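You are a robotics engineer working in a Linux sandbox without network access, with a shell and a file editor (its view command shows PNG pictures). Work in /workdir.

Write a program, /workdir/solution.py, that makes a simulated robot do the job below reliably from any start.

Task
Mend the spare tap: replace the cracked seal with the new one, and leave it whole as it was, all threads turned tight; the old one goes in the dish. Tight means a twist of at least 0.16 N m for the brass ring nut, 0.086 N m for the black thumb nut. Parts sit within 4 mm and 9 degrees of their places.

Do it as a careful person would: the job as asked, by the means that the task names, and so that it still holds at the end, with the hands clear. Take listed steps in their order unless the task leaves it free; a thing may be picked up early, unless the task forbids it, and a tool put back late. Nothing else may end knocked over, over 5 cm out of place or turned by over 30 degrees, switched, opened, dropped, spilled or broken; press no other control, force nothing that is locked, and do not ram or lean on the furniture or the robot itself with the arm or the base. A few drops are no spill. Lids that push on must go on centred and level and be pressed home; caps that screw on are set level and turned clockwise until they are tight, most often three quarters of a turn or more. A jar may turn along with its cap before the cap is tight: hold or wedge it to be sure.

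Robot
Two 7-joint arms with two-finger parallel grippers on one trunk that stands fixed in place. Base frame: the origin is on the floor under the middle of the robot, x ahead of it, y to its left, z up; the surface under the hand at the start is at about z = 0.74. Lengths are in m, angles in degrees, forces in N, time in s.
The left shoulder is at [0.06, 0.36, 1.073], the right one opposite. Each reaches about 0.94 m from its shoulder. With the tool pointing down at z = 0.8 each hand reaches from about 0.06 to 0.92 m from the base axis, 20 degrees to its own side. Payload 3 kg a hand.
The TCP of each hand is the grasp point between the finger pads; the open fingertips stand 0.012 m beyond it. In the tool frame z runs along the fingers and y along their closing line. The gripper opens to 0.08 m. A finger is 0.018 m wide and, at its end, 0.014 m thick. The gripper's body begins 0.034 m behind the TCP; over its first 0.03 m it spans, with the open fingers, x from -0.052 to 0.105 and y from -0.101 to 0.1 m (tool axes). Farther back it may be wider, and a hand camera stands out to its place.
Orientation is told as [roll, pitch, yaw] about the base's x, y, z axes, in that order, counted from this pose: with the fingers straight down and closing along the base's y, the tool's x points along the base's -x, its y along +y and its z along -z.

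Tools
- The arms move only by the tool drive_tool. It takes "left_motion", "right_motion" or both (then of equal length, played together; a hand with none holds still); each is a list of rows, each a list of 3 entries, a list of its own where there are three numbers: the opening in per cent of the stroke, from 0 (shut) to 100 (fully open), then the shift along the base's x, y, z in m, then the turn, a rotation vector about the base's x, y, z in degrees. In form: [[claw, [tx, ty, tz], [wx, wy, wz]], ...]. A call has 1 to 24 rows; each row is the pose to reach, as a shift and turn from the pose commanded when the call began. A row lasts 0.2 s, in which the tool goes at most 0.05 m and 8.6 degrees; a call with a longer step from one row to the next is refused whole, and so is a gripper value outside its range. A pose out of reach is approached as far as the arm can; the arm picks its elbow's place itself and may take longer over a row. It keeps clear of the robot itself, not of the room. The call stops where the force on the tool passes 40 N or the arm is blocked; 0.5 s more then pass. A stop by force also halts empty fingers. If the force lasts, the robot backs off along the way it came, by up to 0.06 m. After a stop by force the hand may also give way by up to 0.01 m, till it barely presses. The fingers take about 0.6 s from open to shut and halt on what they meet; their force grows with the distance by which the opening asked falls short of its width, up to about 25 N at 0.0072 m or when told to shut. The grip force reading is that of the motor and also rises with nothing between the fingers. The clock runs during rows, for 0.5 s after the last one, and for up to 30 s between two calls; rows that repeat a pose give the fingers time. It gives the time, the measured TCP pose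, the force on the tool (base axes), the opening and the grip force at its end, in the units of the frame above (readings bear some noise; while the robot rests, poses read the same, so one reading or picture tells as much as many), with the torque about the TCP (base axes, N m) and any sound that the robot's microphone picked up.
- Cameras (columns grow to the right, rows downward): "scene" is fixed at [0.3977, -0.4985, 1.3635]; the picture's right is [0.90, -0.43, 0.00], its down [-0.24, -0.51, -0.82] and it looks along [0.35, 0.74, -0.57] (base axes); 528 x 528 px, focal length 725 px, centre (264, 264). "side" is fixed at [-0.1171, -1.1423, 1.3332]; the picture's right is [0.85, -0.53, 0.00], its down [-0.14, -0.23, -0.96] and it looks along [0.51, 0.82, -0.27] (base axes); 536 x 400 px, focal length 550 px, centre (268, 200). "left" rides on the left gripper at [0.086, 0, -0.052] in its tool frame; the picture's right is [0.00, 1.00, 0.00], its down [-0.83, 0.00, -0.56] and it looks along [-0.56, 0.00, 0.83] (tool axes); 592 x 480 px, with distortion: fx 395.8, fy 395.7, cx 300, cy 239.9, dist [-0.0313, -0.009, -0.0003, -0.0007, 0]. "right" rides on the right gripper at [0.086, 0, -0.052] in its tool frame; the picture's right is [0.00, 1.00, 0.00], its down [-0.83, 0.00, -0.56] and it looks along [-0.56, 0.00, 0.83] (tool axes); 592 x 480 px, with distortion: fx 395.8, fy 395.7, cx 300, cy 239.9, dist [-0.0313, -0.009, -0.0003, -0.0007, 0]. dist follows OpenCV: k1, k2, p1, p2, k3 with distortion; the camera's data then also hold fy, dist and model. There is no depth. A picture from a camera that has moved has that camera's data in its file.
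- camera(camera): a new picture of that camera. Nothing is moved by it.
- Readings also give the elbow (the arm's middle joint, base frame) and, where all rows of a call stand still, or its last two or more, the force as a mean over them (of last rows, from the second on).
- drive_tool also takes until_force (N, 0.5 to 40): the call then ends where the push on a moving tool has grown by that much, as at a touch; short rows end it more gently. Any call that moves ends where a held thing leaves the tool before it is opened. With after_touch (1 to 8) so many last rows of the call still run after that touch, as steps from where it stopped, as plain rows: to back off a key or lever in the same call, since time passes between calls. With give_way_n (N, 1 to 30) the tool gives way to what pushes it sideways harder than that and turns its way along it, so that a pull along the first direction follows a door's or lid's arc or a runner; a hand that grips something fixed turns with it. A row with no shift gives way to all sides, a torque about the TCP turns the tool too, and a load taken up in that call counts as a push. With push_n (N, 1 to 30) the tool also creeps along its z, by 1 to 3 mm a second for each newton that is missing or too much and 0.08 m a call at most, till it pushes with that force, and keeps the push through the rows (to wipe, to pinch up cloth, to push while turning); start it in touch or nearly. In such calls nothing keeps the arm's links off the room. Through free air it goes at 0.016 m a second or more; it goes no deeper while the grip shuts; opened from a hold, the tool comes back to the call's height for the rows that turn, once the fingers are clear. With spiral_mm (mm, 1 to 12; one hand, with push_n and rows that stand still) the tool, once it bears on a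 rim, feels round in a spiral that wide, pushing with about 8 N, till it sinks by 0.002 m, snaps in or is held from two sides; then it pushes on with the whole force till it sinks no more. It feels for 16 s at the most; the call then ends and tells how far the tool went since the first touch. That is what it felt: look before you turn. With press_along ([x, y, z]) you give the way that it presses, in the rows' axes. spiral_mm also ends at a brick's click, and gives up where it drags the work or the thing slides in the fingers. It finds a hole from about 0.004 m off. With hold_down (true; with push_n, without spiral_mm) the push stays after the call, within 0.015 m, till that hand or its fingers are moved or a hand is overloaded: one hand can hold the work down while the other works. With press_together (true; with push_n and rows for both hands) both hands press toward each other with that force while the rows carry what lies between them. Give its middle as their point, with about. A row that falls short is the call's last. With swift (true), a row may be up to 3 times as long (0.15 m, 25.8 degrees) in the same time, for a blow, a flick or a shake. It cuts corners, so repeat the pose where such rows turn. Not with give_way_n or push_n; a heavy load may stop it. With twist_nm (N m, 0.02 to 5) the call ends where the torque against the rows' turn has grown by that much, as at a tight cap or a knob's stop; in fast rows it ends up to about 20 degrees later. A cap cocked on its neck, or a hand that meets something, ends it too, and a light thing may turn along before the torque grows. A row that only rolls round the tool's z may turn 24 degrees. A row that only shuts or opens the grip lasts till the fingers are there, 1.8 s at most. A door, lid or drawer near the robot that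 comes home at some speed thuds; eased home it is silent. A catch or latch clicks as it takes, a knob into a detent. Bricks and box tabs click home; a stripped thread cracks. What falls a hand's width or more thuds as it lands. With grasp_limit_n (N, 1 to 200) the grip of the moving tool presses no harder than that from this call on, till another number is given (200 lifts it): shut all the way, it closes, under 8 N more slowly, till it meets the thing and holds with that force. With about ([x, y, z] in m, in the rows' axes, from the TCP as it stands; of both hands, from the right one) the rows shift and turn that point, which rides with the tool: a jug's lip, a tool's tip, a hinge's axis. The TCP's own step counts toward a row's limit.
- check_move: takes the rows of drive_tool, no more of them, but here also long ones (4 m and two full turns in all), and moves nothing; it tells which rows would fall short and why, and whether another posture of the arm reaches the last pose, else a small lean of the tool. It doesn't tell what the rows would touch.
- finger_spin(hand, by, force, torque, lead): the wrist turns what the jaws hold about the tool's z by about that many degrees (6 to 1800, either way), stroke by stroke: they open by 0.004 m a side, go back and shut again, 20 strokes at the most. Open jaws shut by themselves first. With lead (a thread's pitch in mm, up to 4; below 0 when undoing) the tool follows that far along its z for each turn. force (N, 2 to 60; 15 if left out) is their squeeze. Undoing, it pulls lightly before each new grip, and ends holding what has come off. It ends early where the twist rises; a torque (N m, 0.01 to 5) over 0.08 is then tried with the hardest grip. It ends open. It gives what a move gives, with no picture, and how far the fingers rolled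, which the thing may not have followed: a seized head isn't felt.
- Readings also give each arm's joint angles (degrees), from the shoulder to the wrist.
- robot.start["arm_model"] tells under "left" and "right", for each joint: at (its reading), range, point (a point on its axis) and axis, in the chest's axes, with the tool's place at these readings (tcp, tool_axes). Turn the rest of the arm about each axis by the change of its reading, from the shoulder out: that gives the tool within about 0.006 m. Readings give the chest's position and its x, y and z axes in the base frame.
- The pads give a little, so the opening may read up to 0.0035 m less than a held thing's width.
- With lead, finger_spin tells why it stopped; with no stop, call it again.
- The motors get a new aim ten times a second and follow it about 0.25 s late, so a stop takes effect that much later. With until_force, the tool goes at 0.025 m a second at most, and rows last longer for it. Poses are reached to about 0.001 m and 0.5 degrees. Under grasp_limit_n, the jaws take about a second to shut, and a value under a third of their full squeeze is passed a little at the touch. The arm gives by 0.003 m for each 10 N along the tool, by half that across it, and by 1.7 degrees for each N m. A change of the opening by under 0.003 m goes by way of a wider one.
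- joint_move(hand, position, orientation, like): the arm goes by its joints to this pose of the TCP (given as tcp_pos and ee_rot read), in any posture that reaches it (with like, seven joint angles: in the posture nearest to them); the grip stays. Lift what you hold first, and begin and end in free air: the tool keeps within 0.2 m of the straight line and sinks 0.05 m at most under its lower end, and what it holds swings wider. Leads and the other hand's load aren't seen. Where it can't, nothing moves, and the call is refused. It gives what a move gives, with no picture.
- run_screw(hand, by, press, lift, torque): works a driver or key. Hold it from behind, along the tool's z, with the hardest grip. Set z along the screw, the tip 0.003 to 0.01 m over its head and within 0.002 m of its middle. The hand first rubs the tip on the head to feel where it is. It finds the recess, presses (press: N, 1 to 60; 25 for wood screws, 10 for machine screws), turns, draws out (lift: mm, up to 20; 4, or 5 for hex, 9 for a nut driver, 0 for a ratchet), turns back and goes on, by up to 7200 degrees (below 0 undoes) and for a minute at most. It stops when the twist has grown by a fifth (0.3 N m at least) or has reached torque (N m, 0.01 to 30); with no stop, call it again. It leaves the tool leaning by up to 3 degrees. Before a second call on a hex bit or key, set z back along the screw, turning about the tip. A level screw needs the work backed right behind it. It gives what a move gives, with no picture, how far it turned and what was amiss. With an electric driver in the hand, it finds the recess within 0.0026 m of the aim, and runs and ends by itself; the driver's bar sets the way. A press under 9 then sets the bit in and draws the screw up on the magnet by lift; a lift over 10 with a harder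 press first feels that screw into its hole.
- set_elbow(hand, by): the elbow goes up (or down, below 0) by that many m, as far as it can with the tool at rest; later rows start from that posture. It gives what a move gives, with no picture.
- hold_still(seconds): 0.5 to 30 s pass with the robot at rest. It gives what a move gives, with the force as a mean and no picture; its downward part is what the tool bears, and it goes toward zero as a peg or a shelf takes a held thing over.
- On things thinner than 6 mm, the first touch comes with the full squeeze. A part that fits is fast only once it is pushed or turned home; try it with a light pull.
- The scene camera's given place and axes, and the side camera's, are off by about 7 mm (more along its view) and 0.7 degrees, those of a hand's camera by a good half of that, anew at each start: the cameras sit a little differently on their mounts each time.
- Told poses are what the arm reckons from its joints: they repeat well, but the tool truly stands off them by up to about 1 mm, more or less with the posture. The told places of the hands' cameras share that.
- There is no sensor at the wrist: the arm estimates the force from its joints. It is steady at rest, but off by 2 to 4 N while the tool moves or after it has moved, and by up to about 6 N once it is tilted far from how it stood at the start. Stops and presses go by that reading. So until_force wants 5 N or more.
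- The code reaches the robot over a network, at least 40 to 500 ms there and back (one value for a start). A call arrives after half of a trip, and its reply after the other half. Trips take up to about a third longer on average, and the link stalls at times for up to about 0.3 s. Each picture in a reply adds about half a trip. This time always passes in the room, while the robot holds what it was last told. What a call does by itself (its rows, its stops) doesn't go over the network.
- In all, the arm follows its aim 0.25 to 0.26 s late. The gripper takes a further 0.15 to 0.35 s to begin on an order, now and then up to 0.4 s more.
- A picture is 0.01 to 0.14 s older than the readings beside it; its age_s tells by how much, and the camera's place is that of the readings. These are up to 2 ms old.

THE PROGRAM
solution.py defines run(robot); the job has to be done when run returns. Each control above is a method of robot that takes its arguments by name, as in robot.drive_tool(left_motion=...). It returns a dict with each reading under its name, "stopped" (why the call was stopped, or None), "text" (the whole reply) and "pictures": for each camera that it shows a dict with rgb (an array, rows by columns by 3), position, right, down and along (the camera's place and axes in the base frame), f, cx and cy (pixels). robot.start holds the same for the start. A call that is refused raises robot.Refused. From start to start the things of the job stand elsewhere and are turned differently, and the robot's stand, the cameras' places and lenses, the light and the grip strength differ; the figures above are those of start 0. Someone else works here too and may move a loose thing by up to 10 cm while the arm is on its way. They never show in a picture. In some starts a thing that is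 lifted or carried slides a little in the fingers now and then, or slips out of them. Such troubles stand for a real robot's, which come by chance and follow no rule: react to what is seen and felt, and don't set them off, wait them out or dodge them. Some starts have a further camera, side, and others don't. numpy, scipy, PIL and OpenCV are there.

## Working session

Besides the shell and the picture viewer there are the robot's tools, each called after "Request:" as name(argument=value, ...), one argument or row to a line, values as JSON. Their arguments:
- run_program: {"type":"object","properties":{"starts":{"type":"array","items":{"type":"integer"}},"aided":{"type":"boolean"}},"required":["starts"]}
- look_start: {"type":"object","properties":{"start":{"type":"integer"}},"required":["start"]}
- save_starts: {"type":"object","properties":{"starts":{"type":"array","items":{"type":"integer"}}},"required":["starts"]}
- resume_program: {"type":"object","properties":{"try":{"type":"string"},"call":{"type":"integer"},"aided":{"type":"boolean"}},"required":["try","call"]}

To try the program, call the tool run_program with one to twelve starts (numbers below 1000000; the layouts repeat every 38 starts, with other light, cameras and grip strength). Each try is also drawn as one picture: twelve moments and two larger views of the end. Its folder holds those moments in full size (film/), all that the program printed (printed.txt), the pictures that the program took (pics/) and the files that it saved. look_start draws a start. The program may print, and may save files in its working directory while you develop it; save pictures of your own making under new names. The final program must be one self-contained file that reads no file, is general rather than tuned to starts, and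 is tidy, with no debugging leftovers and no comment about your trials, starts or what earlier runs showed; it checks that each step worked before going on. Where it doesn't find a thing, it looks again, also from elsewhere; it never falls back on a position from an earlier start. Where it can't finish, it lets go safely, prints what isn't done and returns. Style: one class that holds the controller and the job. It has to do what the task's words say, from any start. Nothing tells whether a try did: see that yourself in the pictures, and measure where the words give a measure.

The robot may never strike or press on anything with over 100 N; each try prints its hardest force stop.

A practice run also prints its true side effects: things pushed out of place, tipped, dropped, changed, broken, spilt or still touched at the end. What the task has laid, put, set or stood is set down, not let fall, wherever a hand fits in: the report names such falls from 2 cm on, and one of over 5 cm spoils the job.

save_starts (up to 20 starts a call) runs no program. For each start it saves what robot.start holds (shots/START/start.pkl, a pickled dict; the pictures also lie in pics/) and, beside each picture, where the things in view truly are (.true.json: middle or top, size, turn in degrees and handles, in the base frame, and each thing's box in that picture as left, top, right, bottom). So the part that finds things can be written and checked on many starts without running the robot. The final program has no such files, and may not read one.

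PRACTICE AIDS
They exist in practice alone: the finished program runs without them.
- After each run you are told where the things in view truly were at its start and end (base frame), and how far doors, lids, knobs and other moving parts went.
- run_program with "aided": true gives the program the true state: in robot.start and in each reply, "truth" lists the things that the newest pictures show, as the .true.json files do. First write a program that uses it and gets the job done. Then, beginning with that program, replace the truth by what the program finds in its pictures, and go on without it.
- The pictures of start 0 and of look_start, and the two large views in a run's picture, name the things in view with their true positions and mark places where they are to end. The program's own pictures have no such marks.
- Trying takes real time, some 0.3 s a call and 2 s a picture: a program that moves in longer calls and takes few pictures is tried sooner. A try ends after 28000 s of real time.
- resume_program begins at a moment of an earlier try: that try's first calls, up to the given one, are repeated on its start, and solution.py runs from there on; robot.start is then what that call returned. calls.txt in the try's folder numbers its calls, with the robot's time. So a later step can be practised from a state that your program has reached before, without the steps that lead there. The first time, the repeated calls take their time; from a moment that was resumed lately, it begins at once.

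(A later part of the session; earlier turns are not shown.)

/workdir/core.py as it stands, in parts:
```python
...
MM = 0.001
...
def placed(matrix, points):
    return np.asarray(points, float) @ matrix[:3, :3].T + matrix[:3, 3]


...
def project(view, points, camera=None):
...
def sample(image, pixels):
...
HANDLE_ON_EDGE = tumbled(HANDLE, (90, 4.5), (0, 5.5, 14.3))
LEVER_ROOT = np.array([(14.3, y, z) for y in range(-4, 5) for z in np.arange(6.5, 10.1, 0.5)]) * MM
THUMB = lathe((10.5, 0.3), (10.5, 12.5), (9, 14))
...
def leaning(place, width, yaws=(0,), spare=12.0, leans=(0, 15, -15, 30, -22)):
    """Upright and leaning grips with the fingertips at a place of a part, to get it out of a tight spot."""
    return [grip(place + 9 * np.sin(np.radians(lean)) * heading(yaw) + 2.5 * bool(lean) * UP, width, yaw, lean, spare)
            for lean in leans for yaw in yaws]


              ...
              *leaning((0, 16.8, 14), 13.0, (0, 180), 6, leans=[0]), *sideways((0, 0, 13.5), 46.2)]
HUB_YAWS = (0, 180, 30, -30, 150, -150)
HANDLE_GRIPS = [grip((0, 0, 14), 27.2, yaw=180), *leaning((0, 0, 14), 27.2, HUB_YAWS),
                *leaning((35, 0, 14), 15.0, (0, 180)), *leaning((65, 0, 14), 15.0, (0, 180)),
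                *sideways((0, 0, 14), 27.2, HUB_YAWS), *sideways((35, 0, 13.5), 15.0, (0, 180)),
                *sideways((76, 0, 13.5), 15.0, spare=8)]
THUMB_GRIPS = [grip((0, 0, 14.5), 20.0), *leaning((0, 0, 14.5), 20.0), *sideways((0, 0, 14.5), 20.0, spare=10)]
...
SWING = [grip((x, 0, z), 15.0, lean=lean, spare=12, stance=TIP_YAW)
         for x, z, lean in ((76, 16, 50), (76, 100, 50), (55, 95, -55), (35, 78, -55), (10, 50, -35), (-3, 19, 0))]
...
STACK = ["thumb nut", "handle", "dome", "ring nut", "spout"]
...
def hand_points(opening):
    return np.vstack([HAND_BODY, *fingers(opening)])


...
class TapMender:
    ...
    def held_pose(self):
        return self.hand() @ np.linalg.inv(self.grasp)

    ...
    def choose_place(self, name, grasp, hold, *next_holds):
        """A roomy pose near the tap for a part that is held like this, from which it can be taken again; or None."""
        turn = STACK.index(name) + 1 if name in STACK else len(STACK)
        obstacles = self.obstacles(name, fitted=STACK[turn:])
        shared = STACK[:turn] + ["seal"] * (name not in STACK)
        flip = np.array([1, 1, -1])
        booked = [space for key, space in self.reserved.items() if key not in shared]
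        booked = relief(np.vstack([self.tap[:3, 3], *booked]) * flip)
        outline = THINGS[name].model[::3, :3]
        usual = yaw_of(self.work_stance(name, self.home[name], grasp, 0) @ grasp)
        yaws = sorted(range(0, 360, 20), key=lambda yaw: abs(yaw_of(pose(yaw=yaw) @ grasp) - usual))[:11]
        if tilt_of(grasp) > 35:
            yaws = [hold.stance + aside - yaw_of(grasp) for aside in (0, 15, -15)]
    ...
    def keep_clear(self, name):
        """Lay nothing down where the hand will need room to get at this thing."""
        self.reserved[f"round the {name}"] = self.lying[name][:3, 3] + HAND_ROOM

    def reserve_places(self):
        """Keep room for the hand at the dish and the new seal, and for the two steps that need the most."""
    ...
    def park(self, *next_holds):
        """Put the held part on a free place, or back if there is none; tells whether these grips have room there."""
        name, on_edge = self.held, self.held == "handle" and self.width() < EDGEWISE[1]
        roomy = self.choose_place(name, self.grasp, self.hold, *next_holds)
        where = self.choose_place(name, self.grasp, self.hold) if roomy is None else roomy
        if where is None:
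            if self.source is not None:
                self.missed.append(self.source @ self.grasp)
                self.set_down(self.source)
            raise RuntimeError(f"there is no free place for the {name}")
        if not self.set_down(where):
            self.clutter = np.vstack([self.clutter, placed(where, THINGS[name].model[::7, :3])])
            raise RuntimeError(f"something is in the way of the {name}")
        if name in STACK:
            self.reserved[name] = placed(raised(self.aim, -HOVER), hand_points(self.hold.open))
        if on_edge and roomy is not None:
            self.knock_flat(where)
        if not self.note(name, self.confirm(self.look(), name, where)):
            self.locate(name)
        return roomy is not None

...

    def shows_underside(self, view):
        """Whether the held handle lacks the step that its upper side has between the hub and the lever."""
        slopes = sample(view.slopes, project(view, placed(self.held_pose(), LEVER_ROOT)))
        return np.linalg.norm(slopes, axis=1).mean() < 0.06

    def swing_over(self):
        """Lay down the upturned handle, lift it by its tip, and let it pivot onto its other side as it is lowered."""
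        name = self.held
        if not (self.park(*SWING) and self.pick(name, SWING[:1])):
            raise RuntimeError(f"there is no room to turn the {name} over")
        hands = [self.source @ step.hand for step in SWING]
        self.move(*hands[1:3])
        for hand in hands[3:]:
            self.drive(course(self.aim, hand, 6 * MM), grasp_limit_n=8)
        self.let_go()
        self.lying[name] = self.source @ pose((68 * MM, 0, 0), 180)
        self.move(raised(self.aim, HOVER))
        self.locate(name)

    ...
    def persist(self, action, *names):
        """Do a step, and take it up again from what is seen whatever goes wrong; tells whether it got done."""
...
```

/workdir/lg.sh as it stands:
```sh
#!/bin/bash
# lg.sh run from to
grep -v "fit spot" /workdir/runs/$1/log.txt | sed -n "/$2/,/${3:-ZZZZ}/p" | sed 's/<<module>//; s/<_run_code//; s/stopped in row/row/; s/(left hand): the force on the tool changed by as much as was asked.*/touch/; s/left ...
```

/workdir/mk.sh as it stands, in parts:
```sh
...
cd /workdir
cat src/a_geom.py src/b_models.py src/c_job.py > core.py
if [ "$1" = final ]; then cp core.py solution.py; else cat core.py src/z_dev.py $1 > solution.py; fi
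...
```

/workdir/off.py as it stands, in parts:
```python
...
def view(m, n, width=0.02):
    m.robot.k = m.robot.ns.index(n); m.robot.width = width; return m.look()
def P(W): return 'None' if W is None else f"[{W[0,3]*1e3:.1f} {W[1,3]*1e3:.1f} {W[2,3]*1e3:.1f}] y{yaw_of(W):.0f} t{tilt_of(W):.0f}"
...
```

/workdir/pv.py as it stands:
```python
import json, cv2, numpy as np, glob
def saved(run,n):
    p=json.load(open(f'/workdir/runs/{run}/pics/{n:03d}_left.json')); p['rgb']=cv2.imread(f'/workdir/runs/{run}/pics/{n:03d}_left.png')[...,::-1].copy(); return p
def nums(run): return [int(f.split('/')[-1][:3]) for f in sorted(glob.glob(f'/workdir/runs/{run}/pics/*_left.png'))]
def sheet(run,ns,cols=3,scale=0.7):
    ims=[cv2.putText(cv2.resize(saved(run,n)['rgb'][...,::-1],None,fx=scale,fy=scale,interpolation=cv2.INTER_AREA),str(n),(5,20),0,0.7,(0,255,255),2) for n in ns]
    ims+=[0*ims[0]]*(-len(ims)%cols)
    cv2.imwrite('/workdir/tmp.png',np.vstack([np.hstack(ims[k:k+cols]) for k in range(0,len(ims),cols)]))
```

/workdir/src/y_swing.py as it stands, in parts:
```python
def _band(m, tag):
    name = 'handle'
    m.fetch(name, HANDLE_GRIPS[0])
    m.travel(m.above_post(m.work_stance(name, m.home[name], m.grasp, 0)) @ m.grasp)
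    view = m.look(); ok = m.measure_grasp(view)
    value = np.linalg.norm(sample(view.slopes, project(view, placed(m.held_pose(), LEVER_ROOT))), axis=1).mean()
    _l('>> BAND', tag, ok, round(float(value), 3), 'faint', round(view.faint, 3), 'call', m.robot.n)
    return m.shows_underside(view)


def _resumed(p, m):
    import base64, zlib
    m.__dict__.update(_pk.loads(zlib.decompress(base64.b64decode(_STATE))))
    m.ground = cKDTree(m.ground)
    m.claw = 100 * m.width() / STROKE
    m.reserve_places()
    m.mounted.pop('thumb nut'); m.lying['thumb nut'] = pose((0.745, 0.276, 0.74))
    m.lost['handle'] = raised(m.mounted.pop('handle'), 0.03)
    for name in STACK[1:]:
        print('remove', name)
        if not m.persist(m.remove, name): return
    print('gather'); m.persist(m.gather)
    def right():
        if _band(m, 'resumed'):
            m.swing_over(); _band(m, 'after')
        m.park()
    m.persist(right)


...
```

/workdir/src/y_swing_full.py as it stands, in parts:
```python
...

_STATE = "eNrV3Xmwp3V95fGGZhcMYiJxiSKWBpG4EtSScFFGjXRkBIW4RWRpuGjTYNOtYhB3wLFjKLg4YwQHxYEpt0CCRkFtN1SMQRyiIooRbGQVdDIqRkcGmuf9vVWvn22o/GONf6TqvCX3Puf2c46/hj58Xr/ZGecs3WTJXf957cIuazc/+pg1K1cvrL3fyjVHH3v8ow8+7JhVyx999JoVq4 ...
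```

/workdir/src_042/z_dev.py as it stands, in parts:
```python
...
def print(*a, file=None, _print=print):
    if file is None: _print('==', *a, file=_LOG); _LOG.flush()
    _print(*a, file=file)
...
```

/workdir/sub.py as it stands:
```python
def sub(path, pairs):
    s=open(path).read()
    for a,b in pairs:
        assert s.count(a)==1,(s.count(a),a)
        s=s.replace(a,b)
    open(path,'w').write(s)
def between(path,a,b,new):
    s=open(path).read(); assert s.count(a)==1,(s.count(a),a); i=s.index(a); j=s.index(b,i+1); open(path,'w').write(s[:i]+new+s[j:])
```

View /workdir/tmp.png

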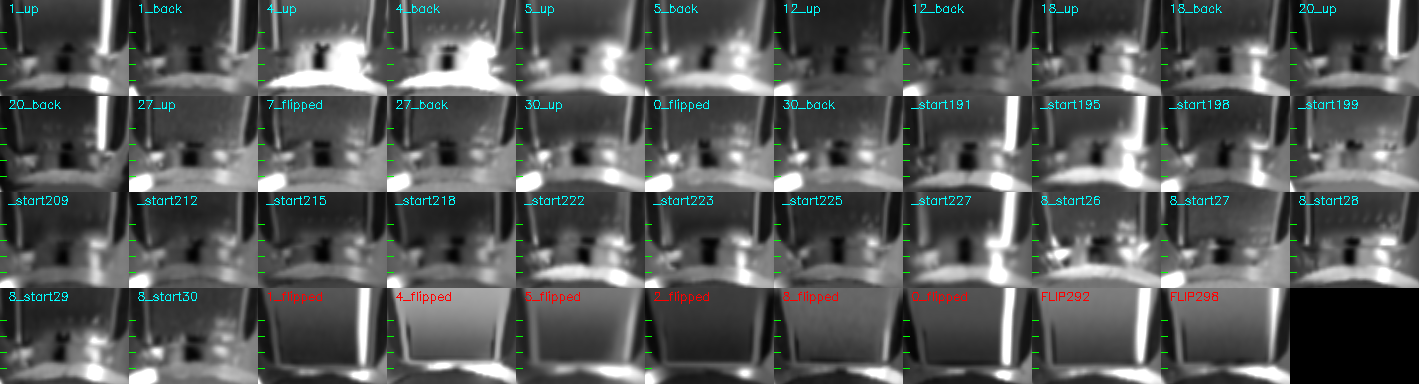

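```bash
cd /workdir && cat > u14.py <<'EOF'
from core import *
import pickle
D=pickle.load(open('v/band.pkl','rb'))
for half,z0,z1 in ((3,7,10.6),(2.5,7,10.6),(2.5,7.5,10.1),(3,6.5,10.1)):
  G=np.array([[(14.3,y,z) for y in np.arange(-half,half+.01,0.5)] for z in np.arange(z0,z1,0.5)])*MM
  for d in ((0,0,0),(0,0,1),(0,0,-1),(0,1,0),(0,-1,0)):
    V=[(f,np.ptp(sample(v.colour,project(v,placed(W,G+np.array(d)*MM)))[...,0],axis=1).mean()) for tag,f,v,W in D]
    print(half,z0,z1,d,'up',np.round(sorted(x for f,x in V if not f)[:4],2),'flipped',np.round(sorted(x for f,x in V if f)[-4:],2))
EOF
python3 u14.py; cat > u15.py <<'EOF'
from core import *
import pickle, time
from off import P
class F: start={'left_tcp_pos':[0,0,0],'left_ee_rot':[0,0,0]}
def load(run):
    m=TapMender(F); m.__dict__.update(pickle.load(open(f'v/{run}.pkl','rb'))); return m
if __name__=='__main__':
  for s in (27,30,1,5):
    m=load(f'045_start{s}'); m.reserve_places()
    h=THUMB_GRIPS[0]; m.mounted.pop('thumb nut'); m.lying['thumb nut']=m.choose_place('thumb nut',h.hand,h)
    m.reserved['thumb nut']=placed(m.lying['thumb nut']@h.hand,hand_points(h.open)); m.mounted.pop('handle'); h=HANDLE_GRIPS[0]
    print(s,{k:P(v) for k,v in m.lying.items()})
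    print('  now',P(m.choose_place('handle',h.hand,h,*SWING)))
    m.lying.pop('new seal'); m.reserved.pop('spout')
    print('  seal gone',P(m.choose_place('handle',h.hand,h,*SWING)))
    m.reserved.pop('round the new seal'); m.reserved.pop('seal')
    print('  released',P(m.choose_place('handle',h.hand,h,*SWING)))
EOF
python3 u15.py
```

```text
3 7 10.6 (0, 0, 0) up [0.87 0.99 1.   1.02] flipped [0.06 0.06 0.08 0.1 ]
3 7 10.6 (0, 0, 1) up [0.75 0.97 0.97 0.99] flipped [0.14 0.15 0.15 0.15]
3 7 10.6 (0, 0, -1) up [0.69 0.69 0.72 0.78] flipped [0.04 0.05 0.06 0.08]
3 7 10.6 (0, 1, 0) up [0.9  1.19 1.21 1.27] flipped [0.12 0.22 0.26 0.36]
3 7 10.6 (0, -1, 0) up [0.73 0.9  0.94 0.96] flipped [0.04 0.05 0.07 0.09]
2.5 7 10.6 (0, 0, 0) up [0.77 0.85 0.87 0.91] flipped [0.04 0.05 0.06 0.09]
2.5 7 10.6 (0, 0, 1) up [0.67 0.87 0.89 0.92] flipped [0.1  0.12 0.14 0.14]
2.5 7 10.6 (0, 0, -1) up [0.57 0.57 0.6  0.6 ] flipped [0.03 0.04 0.06 0.06]
2.5 7 10.6 (0, 1, 0) up [0.89 1.12 1.12 1.18] flipped [0.06 0.08 0.1  0.15]
2.5 7 10.6 (0, -1, 0) up [0.7  0.8  0.81 0.83] flipped [0.04 0.04 0.05 0.08]
2.5 7.5 10.1 (0, 0, 0) up [0.89 0.92 0.92 0.95] flipped [0.04 0.04 0.07 0.08]
2.5 7.5 10.1 (0, 0, 1) up [0.61 0.94 0.99 1.01] flipped [0.08 0.09 0.09 0.15]
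2.5 7.5 10.1 (0, 0, -1) up [0.55 0.55 0.56 0.59] flipped [0.03 0.04 0.06 0.06]
2.5 7.5 10.1 (0, 1, 0) up [1.06 1.16 1.19 1.23] flipped [0.06 0.07 0.08 0.14]
2.5 7.5 10.1 (0, -1, 0) up [0.81 0.83 0.84 0.86] flipped [0.03 0.04 0.05 0.07]
3 6.5 10.1 (0, 0, 0) up [0.86 0.86 0.87 0.87] flipped [0.05 0.06 0.06 0.08]
3 6.5 10.1 (0, 0, 1) up [0.85 1.03 1.04 1.04] flipped [0.09 0.1  0.11 0.14]
3 6.5 10.1 (0, 0, -1) up [0.53 0.55 0.57 0.62] flipped [0.04 0.05 0.06 0.08]
3 6.5 10.1 (0, 1, 0) up [0.94 1.03 1.04 1.15] flipped [0.1  0.21 0.23 0.32]
3 6.5 10.1 (0, -1, 0) up [0.68 0.74 0.77 0.83] flipped [0.04 0.04 0.07 0.07]
27 {'dish': '[744.7 269.9 740.1] y90 t0', 'new seal': '[668.7 39.9 739.5] y0 t0', 'thumb nut': '[635.2 126.3 740.0] y0 t0'}
  now None
  seal gone [645.2 276.3 740.0] y-120 t0
  released [685.2 396.3 740.0] y-140 t0
30 {'dish': '[682.2 302.7 739.8] y96 t0', 'new seal': '[623.4 158.0 739.5] y0 t0', 'thumb nut': '[785.6 326.0 740.0] y0 t0'}
  now [645.6 426.0 740.0] y-140 t0
  seal gone [645.6 426.0 740.0] y-140 t0
  released [645.6 416.0 740.0] y-140 t0
1 {'dish': '[706.2 262.8 740.0] y112 t0', 'new seal': '[686.9 39.4 739.6] y0 t0', 'thumb nut': '[796.2 275.7 740.0] y0 t0'}
  now [646.2 385.7 740.0] y-140 t0
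  seal gone [646.2 385.7 740.0] y-140 t0
  released [646.2 385.7 740.0] y-140 t0
5 {'dish': '[750.4 283.4 740.6] y77 t0', 'new seal': '[657.7 60.6 739.4] y0 t0', 'thumb nut': '[656.2 195.7 740.0] y0 t0'}
  now [626.2 255.7 740.0] y-120 t0
  seal gone [626.2 255.7 740.0] y-120 t0
  released [646.2 365.7 740.0] y-140 t0
```

```bash
cd /workdir && cat > p4.py <<'EOF'
from sub import sub, between
B, C = 'src/b_models.py', 'src/c_job.py'
sub(B, [('''LEVER_ROOT = np.array([(14.3, y, z) for y in range(-4, 5) for z in np.arange(6.5, 10.1, 0.5)]) * MM''',
 '''LEVER_ROOT = np.array([[(14.3, y, z) for y in np.linspace(-2.5, 2.5, 11)] for z in np.linspace(7, 10.5, 8)]) * MM'''),
 ('''HUB_YAWS = (0, 180, 30, -30, 150, -150)
''', '''HUB_YAWS = (180, 30, -30, 150, -150)
'''),
 ('''*leaning((0, 0, 14), 27.2, HUB_YAWS)''', '''*leaning((0, 0, 14), 27.2, (0, *HUB_YAWS))'''),
])
sub(C, [('''self.reserved[f"round the {name}"] =''', '''self.reserved[name] ='''),
 ('''["seal"] * (name not in STACK)''', '''["seal"] * (name not in STACK or "new seal" in self.mounted)''')])
between(C, '    def shows_underside', '    def swing_over', '''    def shows_underside(self, view):
        """Whether the held handle's plain lever hides the strip of mirroring hub that shows over it when upright."""
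        shades = sample(view.colour, project(view, placed(self.held_pose(), LEVER_ROOT)))[..., 0]
        return np.ptp(shades, axis=1).mean() < 0.3

''')
sub('src/y_swing.py', [("np.linalg.norm(sample(view.slopes, project(view, placed(m.held_pose(), LEVER_ROOT))), axis=1).mean()", "np.ptp(sample(view.colour, project(view, placed(m.held_pose(), LEVER_ROOT)))[..., 0], axis=1).mean()"),
 ("""    print('gather'); m.persist(m.gather)
""", """    print('gather'); m.persist(m.gather)
    m.reserved.pop('seal', None)
""")])
s=open('src/y_swing_full.py').read(); open('src/y_swing_full.py','w').write(open('src/y_swing.py').read()+s[s.index('\n_STATE = '):])
EOF
python3 p4.py && ./mk.sh src/y_swing_full.py && awk 'length>120{print FILENAME": "FNR}' core.py; python3 - <<'EOF'
from core import *
import pickle
from u15 import F
m=TapMender(F); out=[]
for tag,f,v,W in pickle.load(open('v/band.pkl','rb')):
    m.held_pose=lambda: W; out.append(bool(m.shows_underside(v))==f)
print(sum(out),len(out))
EOF
```

```text
43 43
```

Request:
resume_program(
  try="042_start322",
  call=62,
  aided=true,
)

```text
start 322: the program ran to its end; ended at 1034 s after 234 calls; force stops 0; side effects: none; picture: runs/046_start322/film.png
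truly, at the start (base frame, m): new seal middle [0.663, 0.008, 0.744], turned -149.0 degrees; swivel spout middle [0.759, 0.113, 0.814], turned -125.0 degrees; chrome handle middle [0.761, 0.165, 0.858], turned -90.0 degrees; brass ring nut middle [0.795, 0.165, 0.832], turned -90.0 degrees; chrome dome middle [0.795, 0.165, 0.845], turned -90.0 degrees; black thumb nut middle [0.795, 0.165, 0.871], turned -90.0 degrees; cracked seal middle [0.795, 0.165, 0.775], turned -90.0 degrees; dish inside top [0.798, 0.362, 0.744], turned -102.0 degrees; short siphon middle [0.76, -0.12, 0.827], turned -90.0 degrees; air valve middle [0.64, -0.14, 0.756], turned -90.0 degrees; wooden valve holder middle [0.64, -0.14, 0.748], turned -90.0 degrees; pump chamber middle [0.725, -0.22, 0.764], turned -90.0 degrees; wooden siphon holder middle [0.76, -0.12, 0.77], turned -90.0 degrees; neck gasket middle [0.635, -0.235, 0.747], turned -90.0 degrees; small pump flask middle [0.76, -0.374, 0.817], turned -90.0 degrees; dish middle [0.798, 0.362, 0.751], turned -102.0 degrees
truly, at the end (base frame, m): new seal middle [0.663, 0.008, 0.744], turned -149.0 degrees; swivel spout middle [0.657, 0.462, 0.774], turned -159.0 degrees; chrome handle middle [0.661, 0.245, 0.746], turned -90.0 degrees; brass ring nut middle [0.695, 0.374, 0.746], turned 150.0 degrees; chrome dome middle [0.686, 0.064, 0.746], turned -77.0 degrees; black thumb nut middle [0.746, 0.275, 0.747], turned -135.0 degrees; cracked seal middle [0.795, 0.165, 0.775], turned -90.0 degrees; dish inside top [0.798, 0.362, 0.744], turned -102.0 degrees; dish middle [0.798, 0.362, 0.751], turned -102.0 degrees; tap leaflet middle [0.947, 0.253, 0.883], turned -92.0 degrees; short siphon middle [0.76, -0.12, 0.827], turned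 -90.0 degrees; wooden siphon holder middle [0.76, -0.12, 0.77], turned -90.0 degrees; air valve middle [0.64, -0.14, 0.756], turned -90.0 degrees; wooden valve holder middle [0.64, -0.14, 0.748], turned -90.0 degrees; flask spout middle [0.616, -0.355, 0.751], turned -170.0 degrees; red plunger middle [0.645, -0.56, 0.752], turned -90.0 degrees
truly, parts that move: door lever turns from 0 (shut) to 40 (open) degrees: -0 at the start, -0 to -0 on the way, -0 at the end
remove handle
remove dome
remove ring nut
remove spout
gather
  there is no room to take hold of the handle
  the handle slipped out of the fingers
```

```bash
cd /workdir; r=$(ls runs | tail -1); echo $r; cat runs/$r/printed.txt; W=170 ./lg.sh $r "== gather" | grep -v " fit " | head -120
```

```text
046_start322
remove handle
remove dome
remove ring nut
remove spout
gather
  there is no room to take hold of the handle
  the handle slipped out of the fingers
== gather
#52 614s move n21 p[739.3 150.3 846.5] r[0.3 49.9 -131.4] F[-2 -2 0] Tz-0.07 w49.6 
#53 LOOK look<pick<gather
#54 616s move n2 p[740 151.1 846.5] r[0.2 49.9 -130.9] F[-2 -2 1] Tz-0.06 w22.8 
#55 620s feel n19 p[740.9 150.9 771.5] r[0.2 49.9 -130.9] F[-2 -2 2] Tz-0.01 w22.8 
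#56 621s shut n1 grasp=200 p[740.9 150.8 771.7] r[0.3 49.9 -130.9] F[-1 -2 1] Tz0.02 w8.5 
 T handle [770 187 767] y-134 t90 f0.75
#57 622s move n3 p[739.7 151 846.5] r[0.1 50.1 -131.1] F[-1 -3 -1] Tz0.16 w8.5 
 T handle [769 187 842] y-132 t90 f0.825
#58 626s move n14 p[593.7 342.3 831.2] r[-0.1 49.8 -130.1] F[-1 -2 -0] Tz-0.05 w8.5 
 T handle [622 378 827] y-130 t90 f0.81
#59 LOOK look<set_down<park
#60 628s move n2 p[593 344.4 830.7] r[-0.3 50.2 -131.7] F[-2 -3 -1] Tz0.00 w8.5 
 T handle [622 380 827] y-130 t90 f0.809
#61 632s feel n19 p[592.8 344.6 756.4] r[-0.3 50.1 -132.1] F[-2 -2 -1] Tz-0.05 w8.5 
 T handle [622 380 752] y-131 t90 f0.735
#62 633s set_opening n1 p[592.8 344.6 756.5] r[-0.3 50.1 -132.1] F[-2 -2 0] Tz0.00 w22.4 
 T handle [622 380 752] y-139 t91 f0.734
#63 634s move n3 p[592.5 344 831.1] r[-0.3 50.1 -132.1] F[-2 -3 -0] Tz-0.18 w22.4 
#64 LOOK look<park<gather
#65 639s move n18 p[601.6 353.8 831.2] r[-0.2 14.9 -130.8] F[-1 -2 -0] Tz-0.01 w49.6 
#66 LOOK look<pick<take
#67 641s move n2 p[601.6 353.8 831.4] r[-0.2 14.9 -130.7] F[-2 -2 1] Tz0.03 w26.5 
#68 645s feel n19 p[601.2 353.3 756.5] r[0.2 15 -131] F[-1 -2 0] Tz0.03 w26.5 
#69 646s shut n1 grasp=200 p[601.2 353.4 756.6] r[0.2 15 -131] F[-1 -2 0] Tz-0.04 w8.5 
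 T handle [622 379 752] y-133 t90 f0.734
#70 648s move n3 p[600.6 353.6 831.6] r[0.2 14.9 -130.9] F[-0 -2 0] Tz0.04 w8.5 
 T handle [622 380 826] y-132 t90 f0.809
#71 651s move n10 p[628.1 244.5 831.3] r[0.2 15.1 180] F[-1 -2 -1] Tz-0.07 w8.5 
 T handle [662 245 826] y177 t90 f0.809
#72 LOOK look<set_down<park
 T handle [662 245 827] y177 t90 f0.809
#73 652s move n2 p[627.1 244.8 831.2] r[0 14.6 180] F[-1 -1 -1] Tz-0.06 w8.5 
 T handle [661 246 826] y179 t90 f0.809
#74 657s feel n19 p[627.6 244.3 756.6] r[0 14.7 179.9] F[-2 -1 0] Tz0.02 w8.5 
 T handle [661 245 752] y179 t90 f0.734
#75 658s set_opening n1 p[627.7 244.4 756.6] r[0 14.7 179.9] F[-1 -1 0] Tz0.01 w26.5 
 T handle [661 245 752] y173 t91 f0.734
#76 659s move n3 p[627.5 244.1 831.4] r[0 14.7 179.9] F[-2 -1 -3] Tz0.04 w26.5 
#77 665s move n24 p[695.6 219 847.3] r[0.3 -0.2 0.1] F[-1 -1 -0] Tz-0.08 w0 
#78 666s move n2 p[695.6 218.8 846.8] r[0.3 -0.1 -0.2] F[-0 -2 -1] Tz-0.08 w0 
#79 670s feel n19 p[695.3 218.3 772.7] r[0.3 -0.1 -0.2] F[-1 -2 -1] Tz0.03 w0 
 T dome [686 64 746] y-77 t0 f0.74
#80 673s feel n10 p[695.4 257 772] r[0.3 -0.1 -0.2] F[-1 -2 -0] Tz-0.01 w0 
 T handle [659 265 752] y-158 t90 f0.734
#81 674s move n3 p[695.4 256.5 847.2] r[0.3 0 -0.2] F[0 -2 -1] Tz-0.06 w42.8 
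 T handle [658 268 752] y-163 t91 f0.734
#82 LOOK look<park<fetch
#83 681s move n7 p[696.1 284.7 829.8] r[0.1 0 25.9] F[-2 -2 0] Tz0.00 w50 
#84 LOOK look<pick<fetch
#85 683s move n2 p[693.8 284.3 829.3] r[0.1 0 25.9] F[-1 -1 0] Tz0.02 w42.8 
#86 687s feel n19 p[693.8 284.1 754.4] r[0.1 0 25.9] F[-0 -2 0] Tz-0.07 w42.8 
#87 689s shut n1 grasp=200 p[693.8 284.1 754.5] r[0.1 0 25.9] F[-0 -2 0] Tz-0.10 w11.9 
 T handle [658 267 752] y-153 t90 f0.734
#88 690s move n3 p[693.2 284.4 829] r[0.1 0 25.9] F[-1 -1 -0] Tz0.02 w11.9 
 T handle [658 267 826] y-153 t90 f0.809
#89 693s move n7 p[695.3 244.5 829.5] r[0 0.1 0.2] F[-0 -1 -1] Tz-0.11 w11.9 
 T handle [656 244 827] y-180 t90 f0.81
#90 LOOK look<set_down<park
#91 694s move n2 p[695.8 245.7 828.7] r[-0.3 -0.1 0.5] F[-0 0 -1] Tz-0.06 w11.9 
 T handle [657 244 826] y177 t90 f0.808
#92 699s feel n19 p[695.8 246.1 754.1] r[-0.3 -0.1 0.5] F[-0 -1 -0] Tz0.07 w11.9 STOP row 19 touch
 T handle [657 245 752] y178 t90 f0.734
#93 700s set_opening n1 p[695.9 246.1 754.1] r[-0.3 -0.1 0.5] F[-0 -0 -0] Tz0.07 w42.8 
 T handle [657 245 752] y173 t91 f0.734
#94 701s move n3 p[695.5 245.9 829.1] r[-0.3 -0.1 0.5] F[-0 -2 -1] Tz-0.03 w42.8 
#95 704s move n5 p[695.1 218.5 846.6] r[-0.4 0 0.1] F[-1 -0 -1] Tz-0.10 w0 
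#96 708s feel n19 p[695.2 219 771.7] r[-0.4 0 0.1] F[-0 -1 0] Tz0.04 w0 
#97 710s feel n10 p[695.7 257.1 772.5] r[-0.4 0 0.2] F[0 -3 -0] Tz-0.01 w0 
 T handle [654 263 752] y-158 t90 f0.734
#98 712s move n3 p[695.7 256.9 847] r[0 -0.1 0.1] F[-0 -1 -0] Tz-0.04 w43.2 
 T handle [653 266 752] y-162 t91 f0.734
#99 LOOK look<park<fetch
#100 719s move n7 p[691.6 282.9 829.2] r[0 0.1 26] F[1 -2 0] Tz-0.08 w50 
#101 LOOK look<pick<fetch
#102 721s move n2 p[690.7 282.5 829.2] r[0 0.1 25.5] F[0 -1 -0] Tz-0.09 w43.2 
#103 726s feel n19 p[690.5 282.8 754.3] r[0 0.1 25.5] F[0 -2 1] Tz-0.01 w43.2 
#104 727s shut n1 grasp=200 p[690.4 282.9 754.3] r[0.1 0 25.5] F[-1 -2 0] Tz0.01 w11.9 
 T handle [653 265 752] y-156 t90 f0.734
#105 728s move n3 p[690.5 282.5 828.5] r[0 0 25.5] F[-0 -1 -1] Tz-0.05 w11.9 
 T handle [654 265 826] y-156 t90 f0.809
#106 731s move n7 p[695.8 244.7 829.2] r[-0.1 0.1 0] F[-1 -1 -1] Tz-0.06 w11.9 
 T handle [655 244 827] y175 t90 f0.809
#107 LOOK look<set_down<park
#108 733s move n2 p[695.8 244.8 829.1] r[-0.1 0.1 0.5] F[-1 -1 -0] Tz0.00 w11.9 
 T handle [655 244 826] y176 t90 f0.809
#109 737s feel n19 p[695.4 245.5 754.1] r[-0.1 0.1 0.5] F[-0 -1 0] Tz-0.02 w11.9 STOP row 19 touch
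 T handle [654 244 752] y176 t90 f0.734
#110 739s set_opening n1 p[695.4 245.5 754] r[-0.1 0.1 0.5] F[-0 -1 0] Tz-0.06 w42.8 
 T handle [654 244 752] y173 t91 f0.734
#111 740s move n3 p[695.7 245.3 829.5] r[-0.1 0.1 0.5] F[-1 -2 -1] Tz0.02 w42.8 
#112 742s move n5 p[695.4 218.8 847] r[-0.2 0 0] F[0 -2 -0] Tz0.03 w0 
#113 746s feel n19 p[695 218.8 771.3] r[-0.2 0.1 0] F[0 -2 0] Tz0.02 w0 
#114 749s feel n10 p[694.7 256.7 771.8] r[-0.2 0.1 0] F[-1 -2 -1] Tz0.03 w0 
 T handle [652 262 752] y-159 t90 f0.734
#115 750s move n3 p[694.6 256.8 846.8] r[0.1 -0.3 0.1] F[-1 -1 -0] Tz-0.02 w43.2 
 T handle [652 263 752] y-165 t91 f0.734
#116 LOOK look<park<fetch
#117 757s move n6 p[688.8 277.7 829.4] r[0.1 0.1 23.2] F[-1 -2 -1] Tz-0.03 w50.3 
#118 LOOK look<pick<fetch
#119 759s move n2 p[688.3 277.9 829.3] r[0.1 0.1 21.8] F[-0 -2 0] Tz0.05 w43.2 
#120 764s feel n19 p[687.9 277.9 753.3] r[0.1 0.1 21.8] F[-1 -1 1] Tz-0.06 w43.2 
#121 766s shut n1 grasp=200 p[687.8 278 753.8] r[0.1 0.1 21.8] F[-0 -1 0] Tz-0.10 w11.9 
 T handle [652 263 752] y-152 t90 f0.734
#122 767s move n3 p[688.3 277.6 828.6] r[0.1 0.1 21.8] F[1 -2 -0] Tz-0.03 w11.9 
 T handle [652 262 826] y-153 t90 f0.809
#123 770s move n6 p[695.6 245.4 828.8] r[-0.2 -0.2 0.2] F[-1 -1 -1] Tz-0.08 w11.9 
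 T handle [657 244 827] y-179 t90 f0.809
#124 LOOK look<set_down<park
 T handle [657 244 826] y-179 t90 f0.809
#125 771s move n2 p[695 245.8 828.6] r[-0.5 0.2 0.4] F[-1 -1 -1] Tz-0.10 w11.9 
 T handle [656 245 826] y176 t90 f0.809
#126 776s feel n19 p[695.7 246 753.6] r[-0.5 0.2 0.4] F[-1 -2 0] Tz-0.04 w11.9 STOP row 19 touch
 T handle [657 245 752] y176 t90 f0.734
#127 777s set_opening n1 p[695.7 246 753.6] r[-0.5 0.2 0.4] F[-1 -1 0] Tz0.00 w42.8 
 T handle [657 245 752] y173 t91 f0.734
#128 778s move n3 p[695.1 246.3 828.6] r[-0.5 0.1 0.4] F[-1 -2 -1] Tz-0.09 w42.8 
#129 780s move n5 p[695.1 218.5 847] r[-0.1 0 -0.1] F[-1 -2 -0] Tz0.04 w0 
#130 784s feel n19 p[695.3 218.3 772.1] r[-0.1 0 -0.1] F[-1 -1 0] Tz0.00 w0 
#131 787s feel n10 p[695.9 256 772.2] r[-0.1 0 -0.1] F[-0 -2 0] Tz-0.01 w0 
```

```bash
cd /workdir; W=150 ./lg.sh 046_start322 "slipped" | grep -v " fit " | head -60; W=150 ./lg.sh 046_start322 "== gather" | grep -v " fit " | grep -B12 "slipped" | tail -14; W=150 ./lg.sh 046_start322 "== remove handle" "== remove dome" | grep -v " fit " | head -30
```

```text
== the handle slipped out of the fingers
#184 926s set_opening n1 p[680.9 273.3 829.2] r[0.2 -0.1 22.8] F[-1 -1 -1] Tz-0.07 w11.9 
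#185 930s back_off<_resumed n12 until=20 p[680.7 273.3 939.6] r[0.2 -0.1 22.8] F[-2 -2 -2] Tz-0.03 w11.9 
#186 933s move n8 p[605 255 1030.2] r[0 0 0.3] F[-1 -1 -1] Tz-0.03 w11.9 
#187 LOOK look<search<fetch
#188 940s move n9 p[652.5 298.9 909.6] r[-0.3 -0.2 -6.1] F[-1 -1 0] Tz-0.02 w11.9 
#189 LOOK look<inspect<search
#190 944s move n10 p[686.1 311.3 829.4] r[0.1 0.3 48.4] F[-0 -1 0] Tz-0.05 w50 
#191 LOOK look<pick<fetch
#192 946s move n2 p[686.7 312.3 829] r[0.1 0.3 48.4] F[-1 -1 -0] Tz-0.11 w42.8 
#193 950s feel n19 p[687.1 311.3 753.9] r[-0.1 -0.1 48.8] F[-2 -2 0] Tz0.00 w42.8 
#194 952s shut n1 grasp=200 p[686.8 311.4 753.8] r[-0.1 -0.1 48.8] F[-1 -1 -0] Tz-0.02 w27.2 
#195 953s move n3 p[685.7 312 828.8] r[-0.1 -0.1 48.8] F[-1 -1 -1] Tz-0.07 w27.2 
 T handle [662 286 820] y138 t177 f0.812
#196 956s move n12 p[795.5 163.3 908.2] r[-0.1 -0.2 0] F[-1 -1 -0] Tz0.03 w27.2 
 T handle [761 163 899] y89 t177 f0.891
#197 LOOK look<_band<right
>> BAND resumed True 0.048 faint 0.01 call 197
#198 960s move n11 p[645.4 255.4 828.3] r[0.3 2.4 41.1] F[-1 -0 -1] Tz0.01 w27.2 
 T handle [618 233 821] y130 t180 f0.815
#199 LOOK look<set_down<park
#200 962s move n2 p[645.4 255.4 829.1] r[0.1 2.8 41.1] F[-2 -1 -2] Tz-0.04 w27.2 
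 T handle [619 233 822] y130 t180 f0.816
#201 966s feel n19 p[645.9 255.5 753.9] r[0.1 2.8 41.1] F[-1 -1 -0] Tz-0.07 w27.2 
 T handle [619 233 747] y130 t180 f0.741
#202 968s set_opening n1 p[646 255.5 754.1] r[0.1 2.8 40.6] F[-1 -1 -1] Tz-0.03 w43.2 
 T handle [618 233 745] y129 t177 f0.737
#203 969s move n3 p[645.4 254.5 828.6] r[0.1 2.8 40.6] F[-1 -0 0] Tz0.04 w43.2 
#204 LOOK look<park<swing_over
#205 975s move n24 p[653.9 212.4 940.2] r[0.2 12.4 -117.7] F[-1 -1 -1] Tz0.01 w50 
#206 978s move n10 p[587.1 205.4 831.3] r[0.1 50.1 -140] F[-2 -1 -0] Tz-0.18 w50 
#207 LOOK look<pick<swing_over
#208 979s move n2 p[587.1 205.4 831.4] r[0.1 50.1 -140] F[-2 -2 -0] Tz-0.15 w27.2 
#209 983s feel n19 p[587.6 205.4 755.7] r[0 50.1 -139.6] F[-3 -2 -0] Tz-0.10 w27.2 
#210 984s shut n1 grasp=200 p[587.4 205.3 755.7] r[0 50.1 -139.6] F[-3 -2 0] Tz-0.08 w15.6 
 T handle [619 233 745] y131 t177 f0.737
#211 986s move n3 p[587.2 205.5 830.9] r[0 50 -139.5] F[-2 -1 -2] Tz-0.05 w15.6 
 T handle [619 233 820] y131 t178 f0.812
#212 989s move n16 p[604.3 218.9 835] r[0.1 -55 -140] F[0 0 -2] Tz-0.05 w15.6 
 T handle [588 205 797] y130 t77 f0.749
#213 991s swing_over n5 grasp=8 p[620 232.7 820.9] r[0.2 -55 -140] F[2 0 7] Tz-0.11 w16 
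 T handle [601 216 787] y130 t70 f0.74
#214 993s swing_over n7 grasp=8 p[638.5 248.2 790.3] r[-0.2 -35.2 -139.7] F[-0 0 0] Tz0.03 w16 
 T handle [606 220 772] y130 t35 f0.74
#215 995s swing_over n6 grasp=8 p[648 255.6 759.3] r[0.1 0.1 -140] F[-2 -1 1] Tz0.03 w16 
 T handle [609 222 754] y130 t10 f0.74
#216 996s set_opening n1 p[648.3 256.2 759.1] r[0.1 0.1 -140] F[-1 -1 -1] Tz0.08 w26.9 
 T handle [610 223 746] y130 t0 f0.74
#217 997s move n3 p[648.2 256.3 833.9] r[0.1 0.1 -140] F[0 -1 -0] Tz-0.04 w26.9 
#218 1001s move n19 p[589.6 228.2 910] r[-0.1 -0.1 -13.9] F[-2 -0 -0] Tz-0.05 w26.9 
#219 LOOK look<inspect<locate
#220 1010s move n19 p[583.6 200.8 828.6] r[-0.1 0.1 -139] F[-1 -0 -1] Tz0.02 w50 
#221 LOOK look<pick<fetch
#222 1011s move n2 p[583.5 200.4 828.8] r[0 -0.1 -139] F[-1 -1 -1] Tz-0.01 w43.9 
#223 1015s feel n19 p[583.8 201.5 754.2] r[0 -0.1 -138.9] F[-1 -0 0] Tz-0.01 w43.9 
#224 1016s shut n1 grasp=200 p[583.8 201.6 754.1] r[0 -0.1 -139] F[-1 -0 1] Tz-0.03 w27.2 
#225 1018s move n3 p[584 201.2 829.3] r[0 -0.2 -138.9] F[-1 -1 -2] Tz0.02 w27.2 
 T handle [610 223 821] y130 t0 f0.815
#226 1022s move n21 p[794.8 163.8 909] r[0 -0.1 -0.7] F[0 -2 -1] Tz-0.03 w27.2 
 T handle [760 164 900] y-91 t0 f0.894
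#174 903s move n13 p[705.4 384.3 989.4] r[0.2 -0.3 -89.8] F[-1 -1 1] Tz0.00 w62.2 
#175 LOOK look<search<fetch
#176 912s move n14 p[642.8 269 909.8] r[0.1 0.1 -9] F[0 -2 -1] Tz0.06 w62.2 
#177 LOOK look<inspect<search
#178 915s move n7 p[680.8 274.4 828.9] r[-0.1 0.3 22.8] F[0 -1 -0] Tz0.08 w50.3 
#179 LOOK look<pick<fetch
#180 917s move n2 p[680.8 274.3 829.1] r[-0.2 0.3 22.8] F[0 -1 -0] Tz0.06 w43.2 
#181 921s feel n19 p[681.1 273.3 754.2] r[0.2 -0.1 22.7] F[-0 -1 0] Tz-0.05 w43.2 
#182 923s shut n1 grasp=200 p[681.1 273.3 754.3] r[0.2 -0.1 22.7] F[-1 -1 -0] Tz-0.01 w11.9 
 T handle [650 260 752] y-155 t90 f0.734
#183 924s move n3 p[680.9 273.3 829.2] r[0.2 -0.1 22.8] F[-1 -1 -1] Tz-0.07 w0 
 T handle [663 286 745] y138 t177 f0.737
== the handle slipped out of the fingers
== remove handle
#1 301s move n4 p[795.8 164.1 920.1] r[0.4 -0.1 -0.3] F[-0 -1 -1] Tz0.02 w11.9 
 T new seal [663 8 744] y-149 t0 f0.74
 T spout [759 113 814] y-125 t1 f0.778
 T handle [769 187 768] y-140 t91 f0.75
 T ring nut [795 165 832] y-90 t0 f0.826
 T dome [795 165 845] y-90 t0 f0.838
 T thumb nut [746 275 747] y-135 t0 f0.74
 T cracked seal [795 165 776] y-90 t0 f0.771
 T dish [798 362 751] y-102 t0 f0.74
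#2 LOOK look<view_post<find_on_post
#3 305s move n13 p[604.7 254.2 1030.3] r[0.3 -0.1 -0.3] F[0 -1 -0] Tz0.05 w11.9 
#4 LOOK look<search<remove
#5 313s move n12 p[759.4 201.5 910.1] r[0 -0.2 -12.8] F[0 -2 -0] Tz-0.07 w11.9 
#6 LOOK look<inspect<search
== remove dome
```

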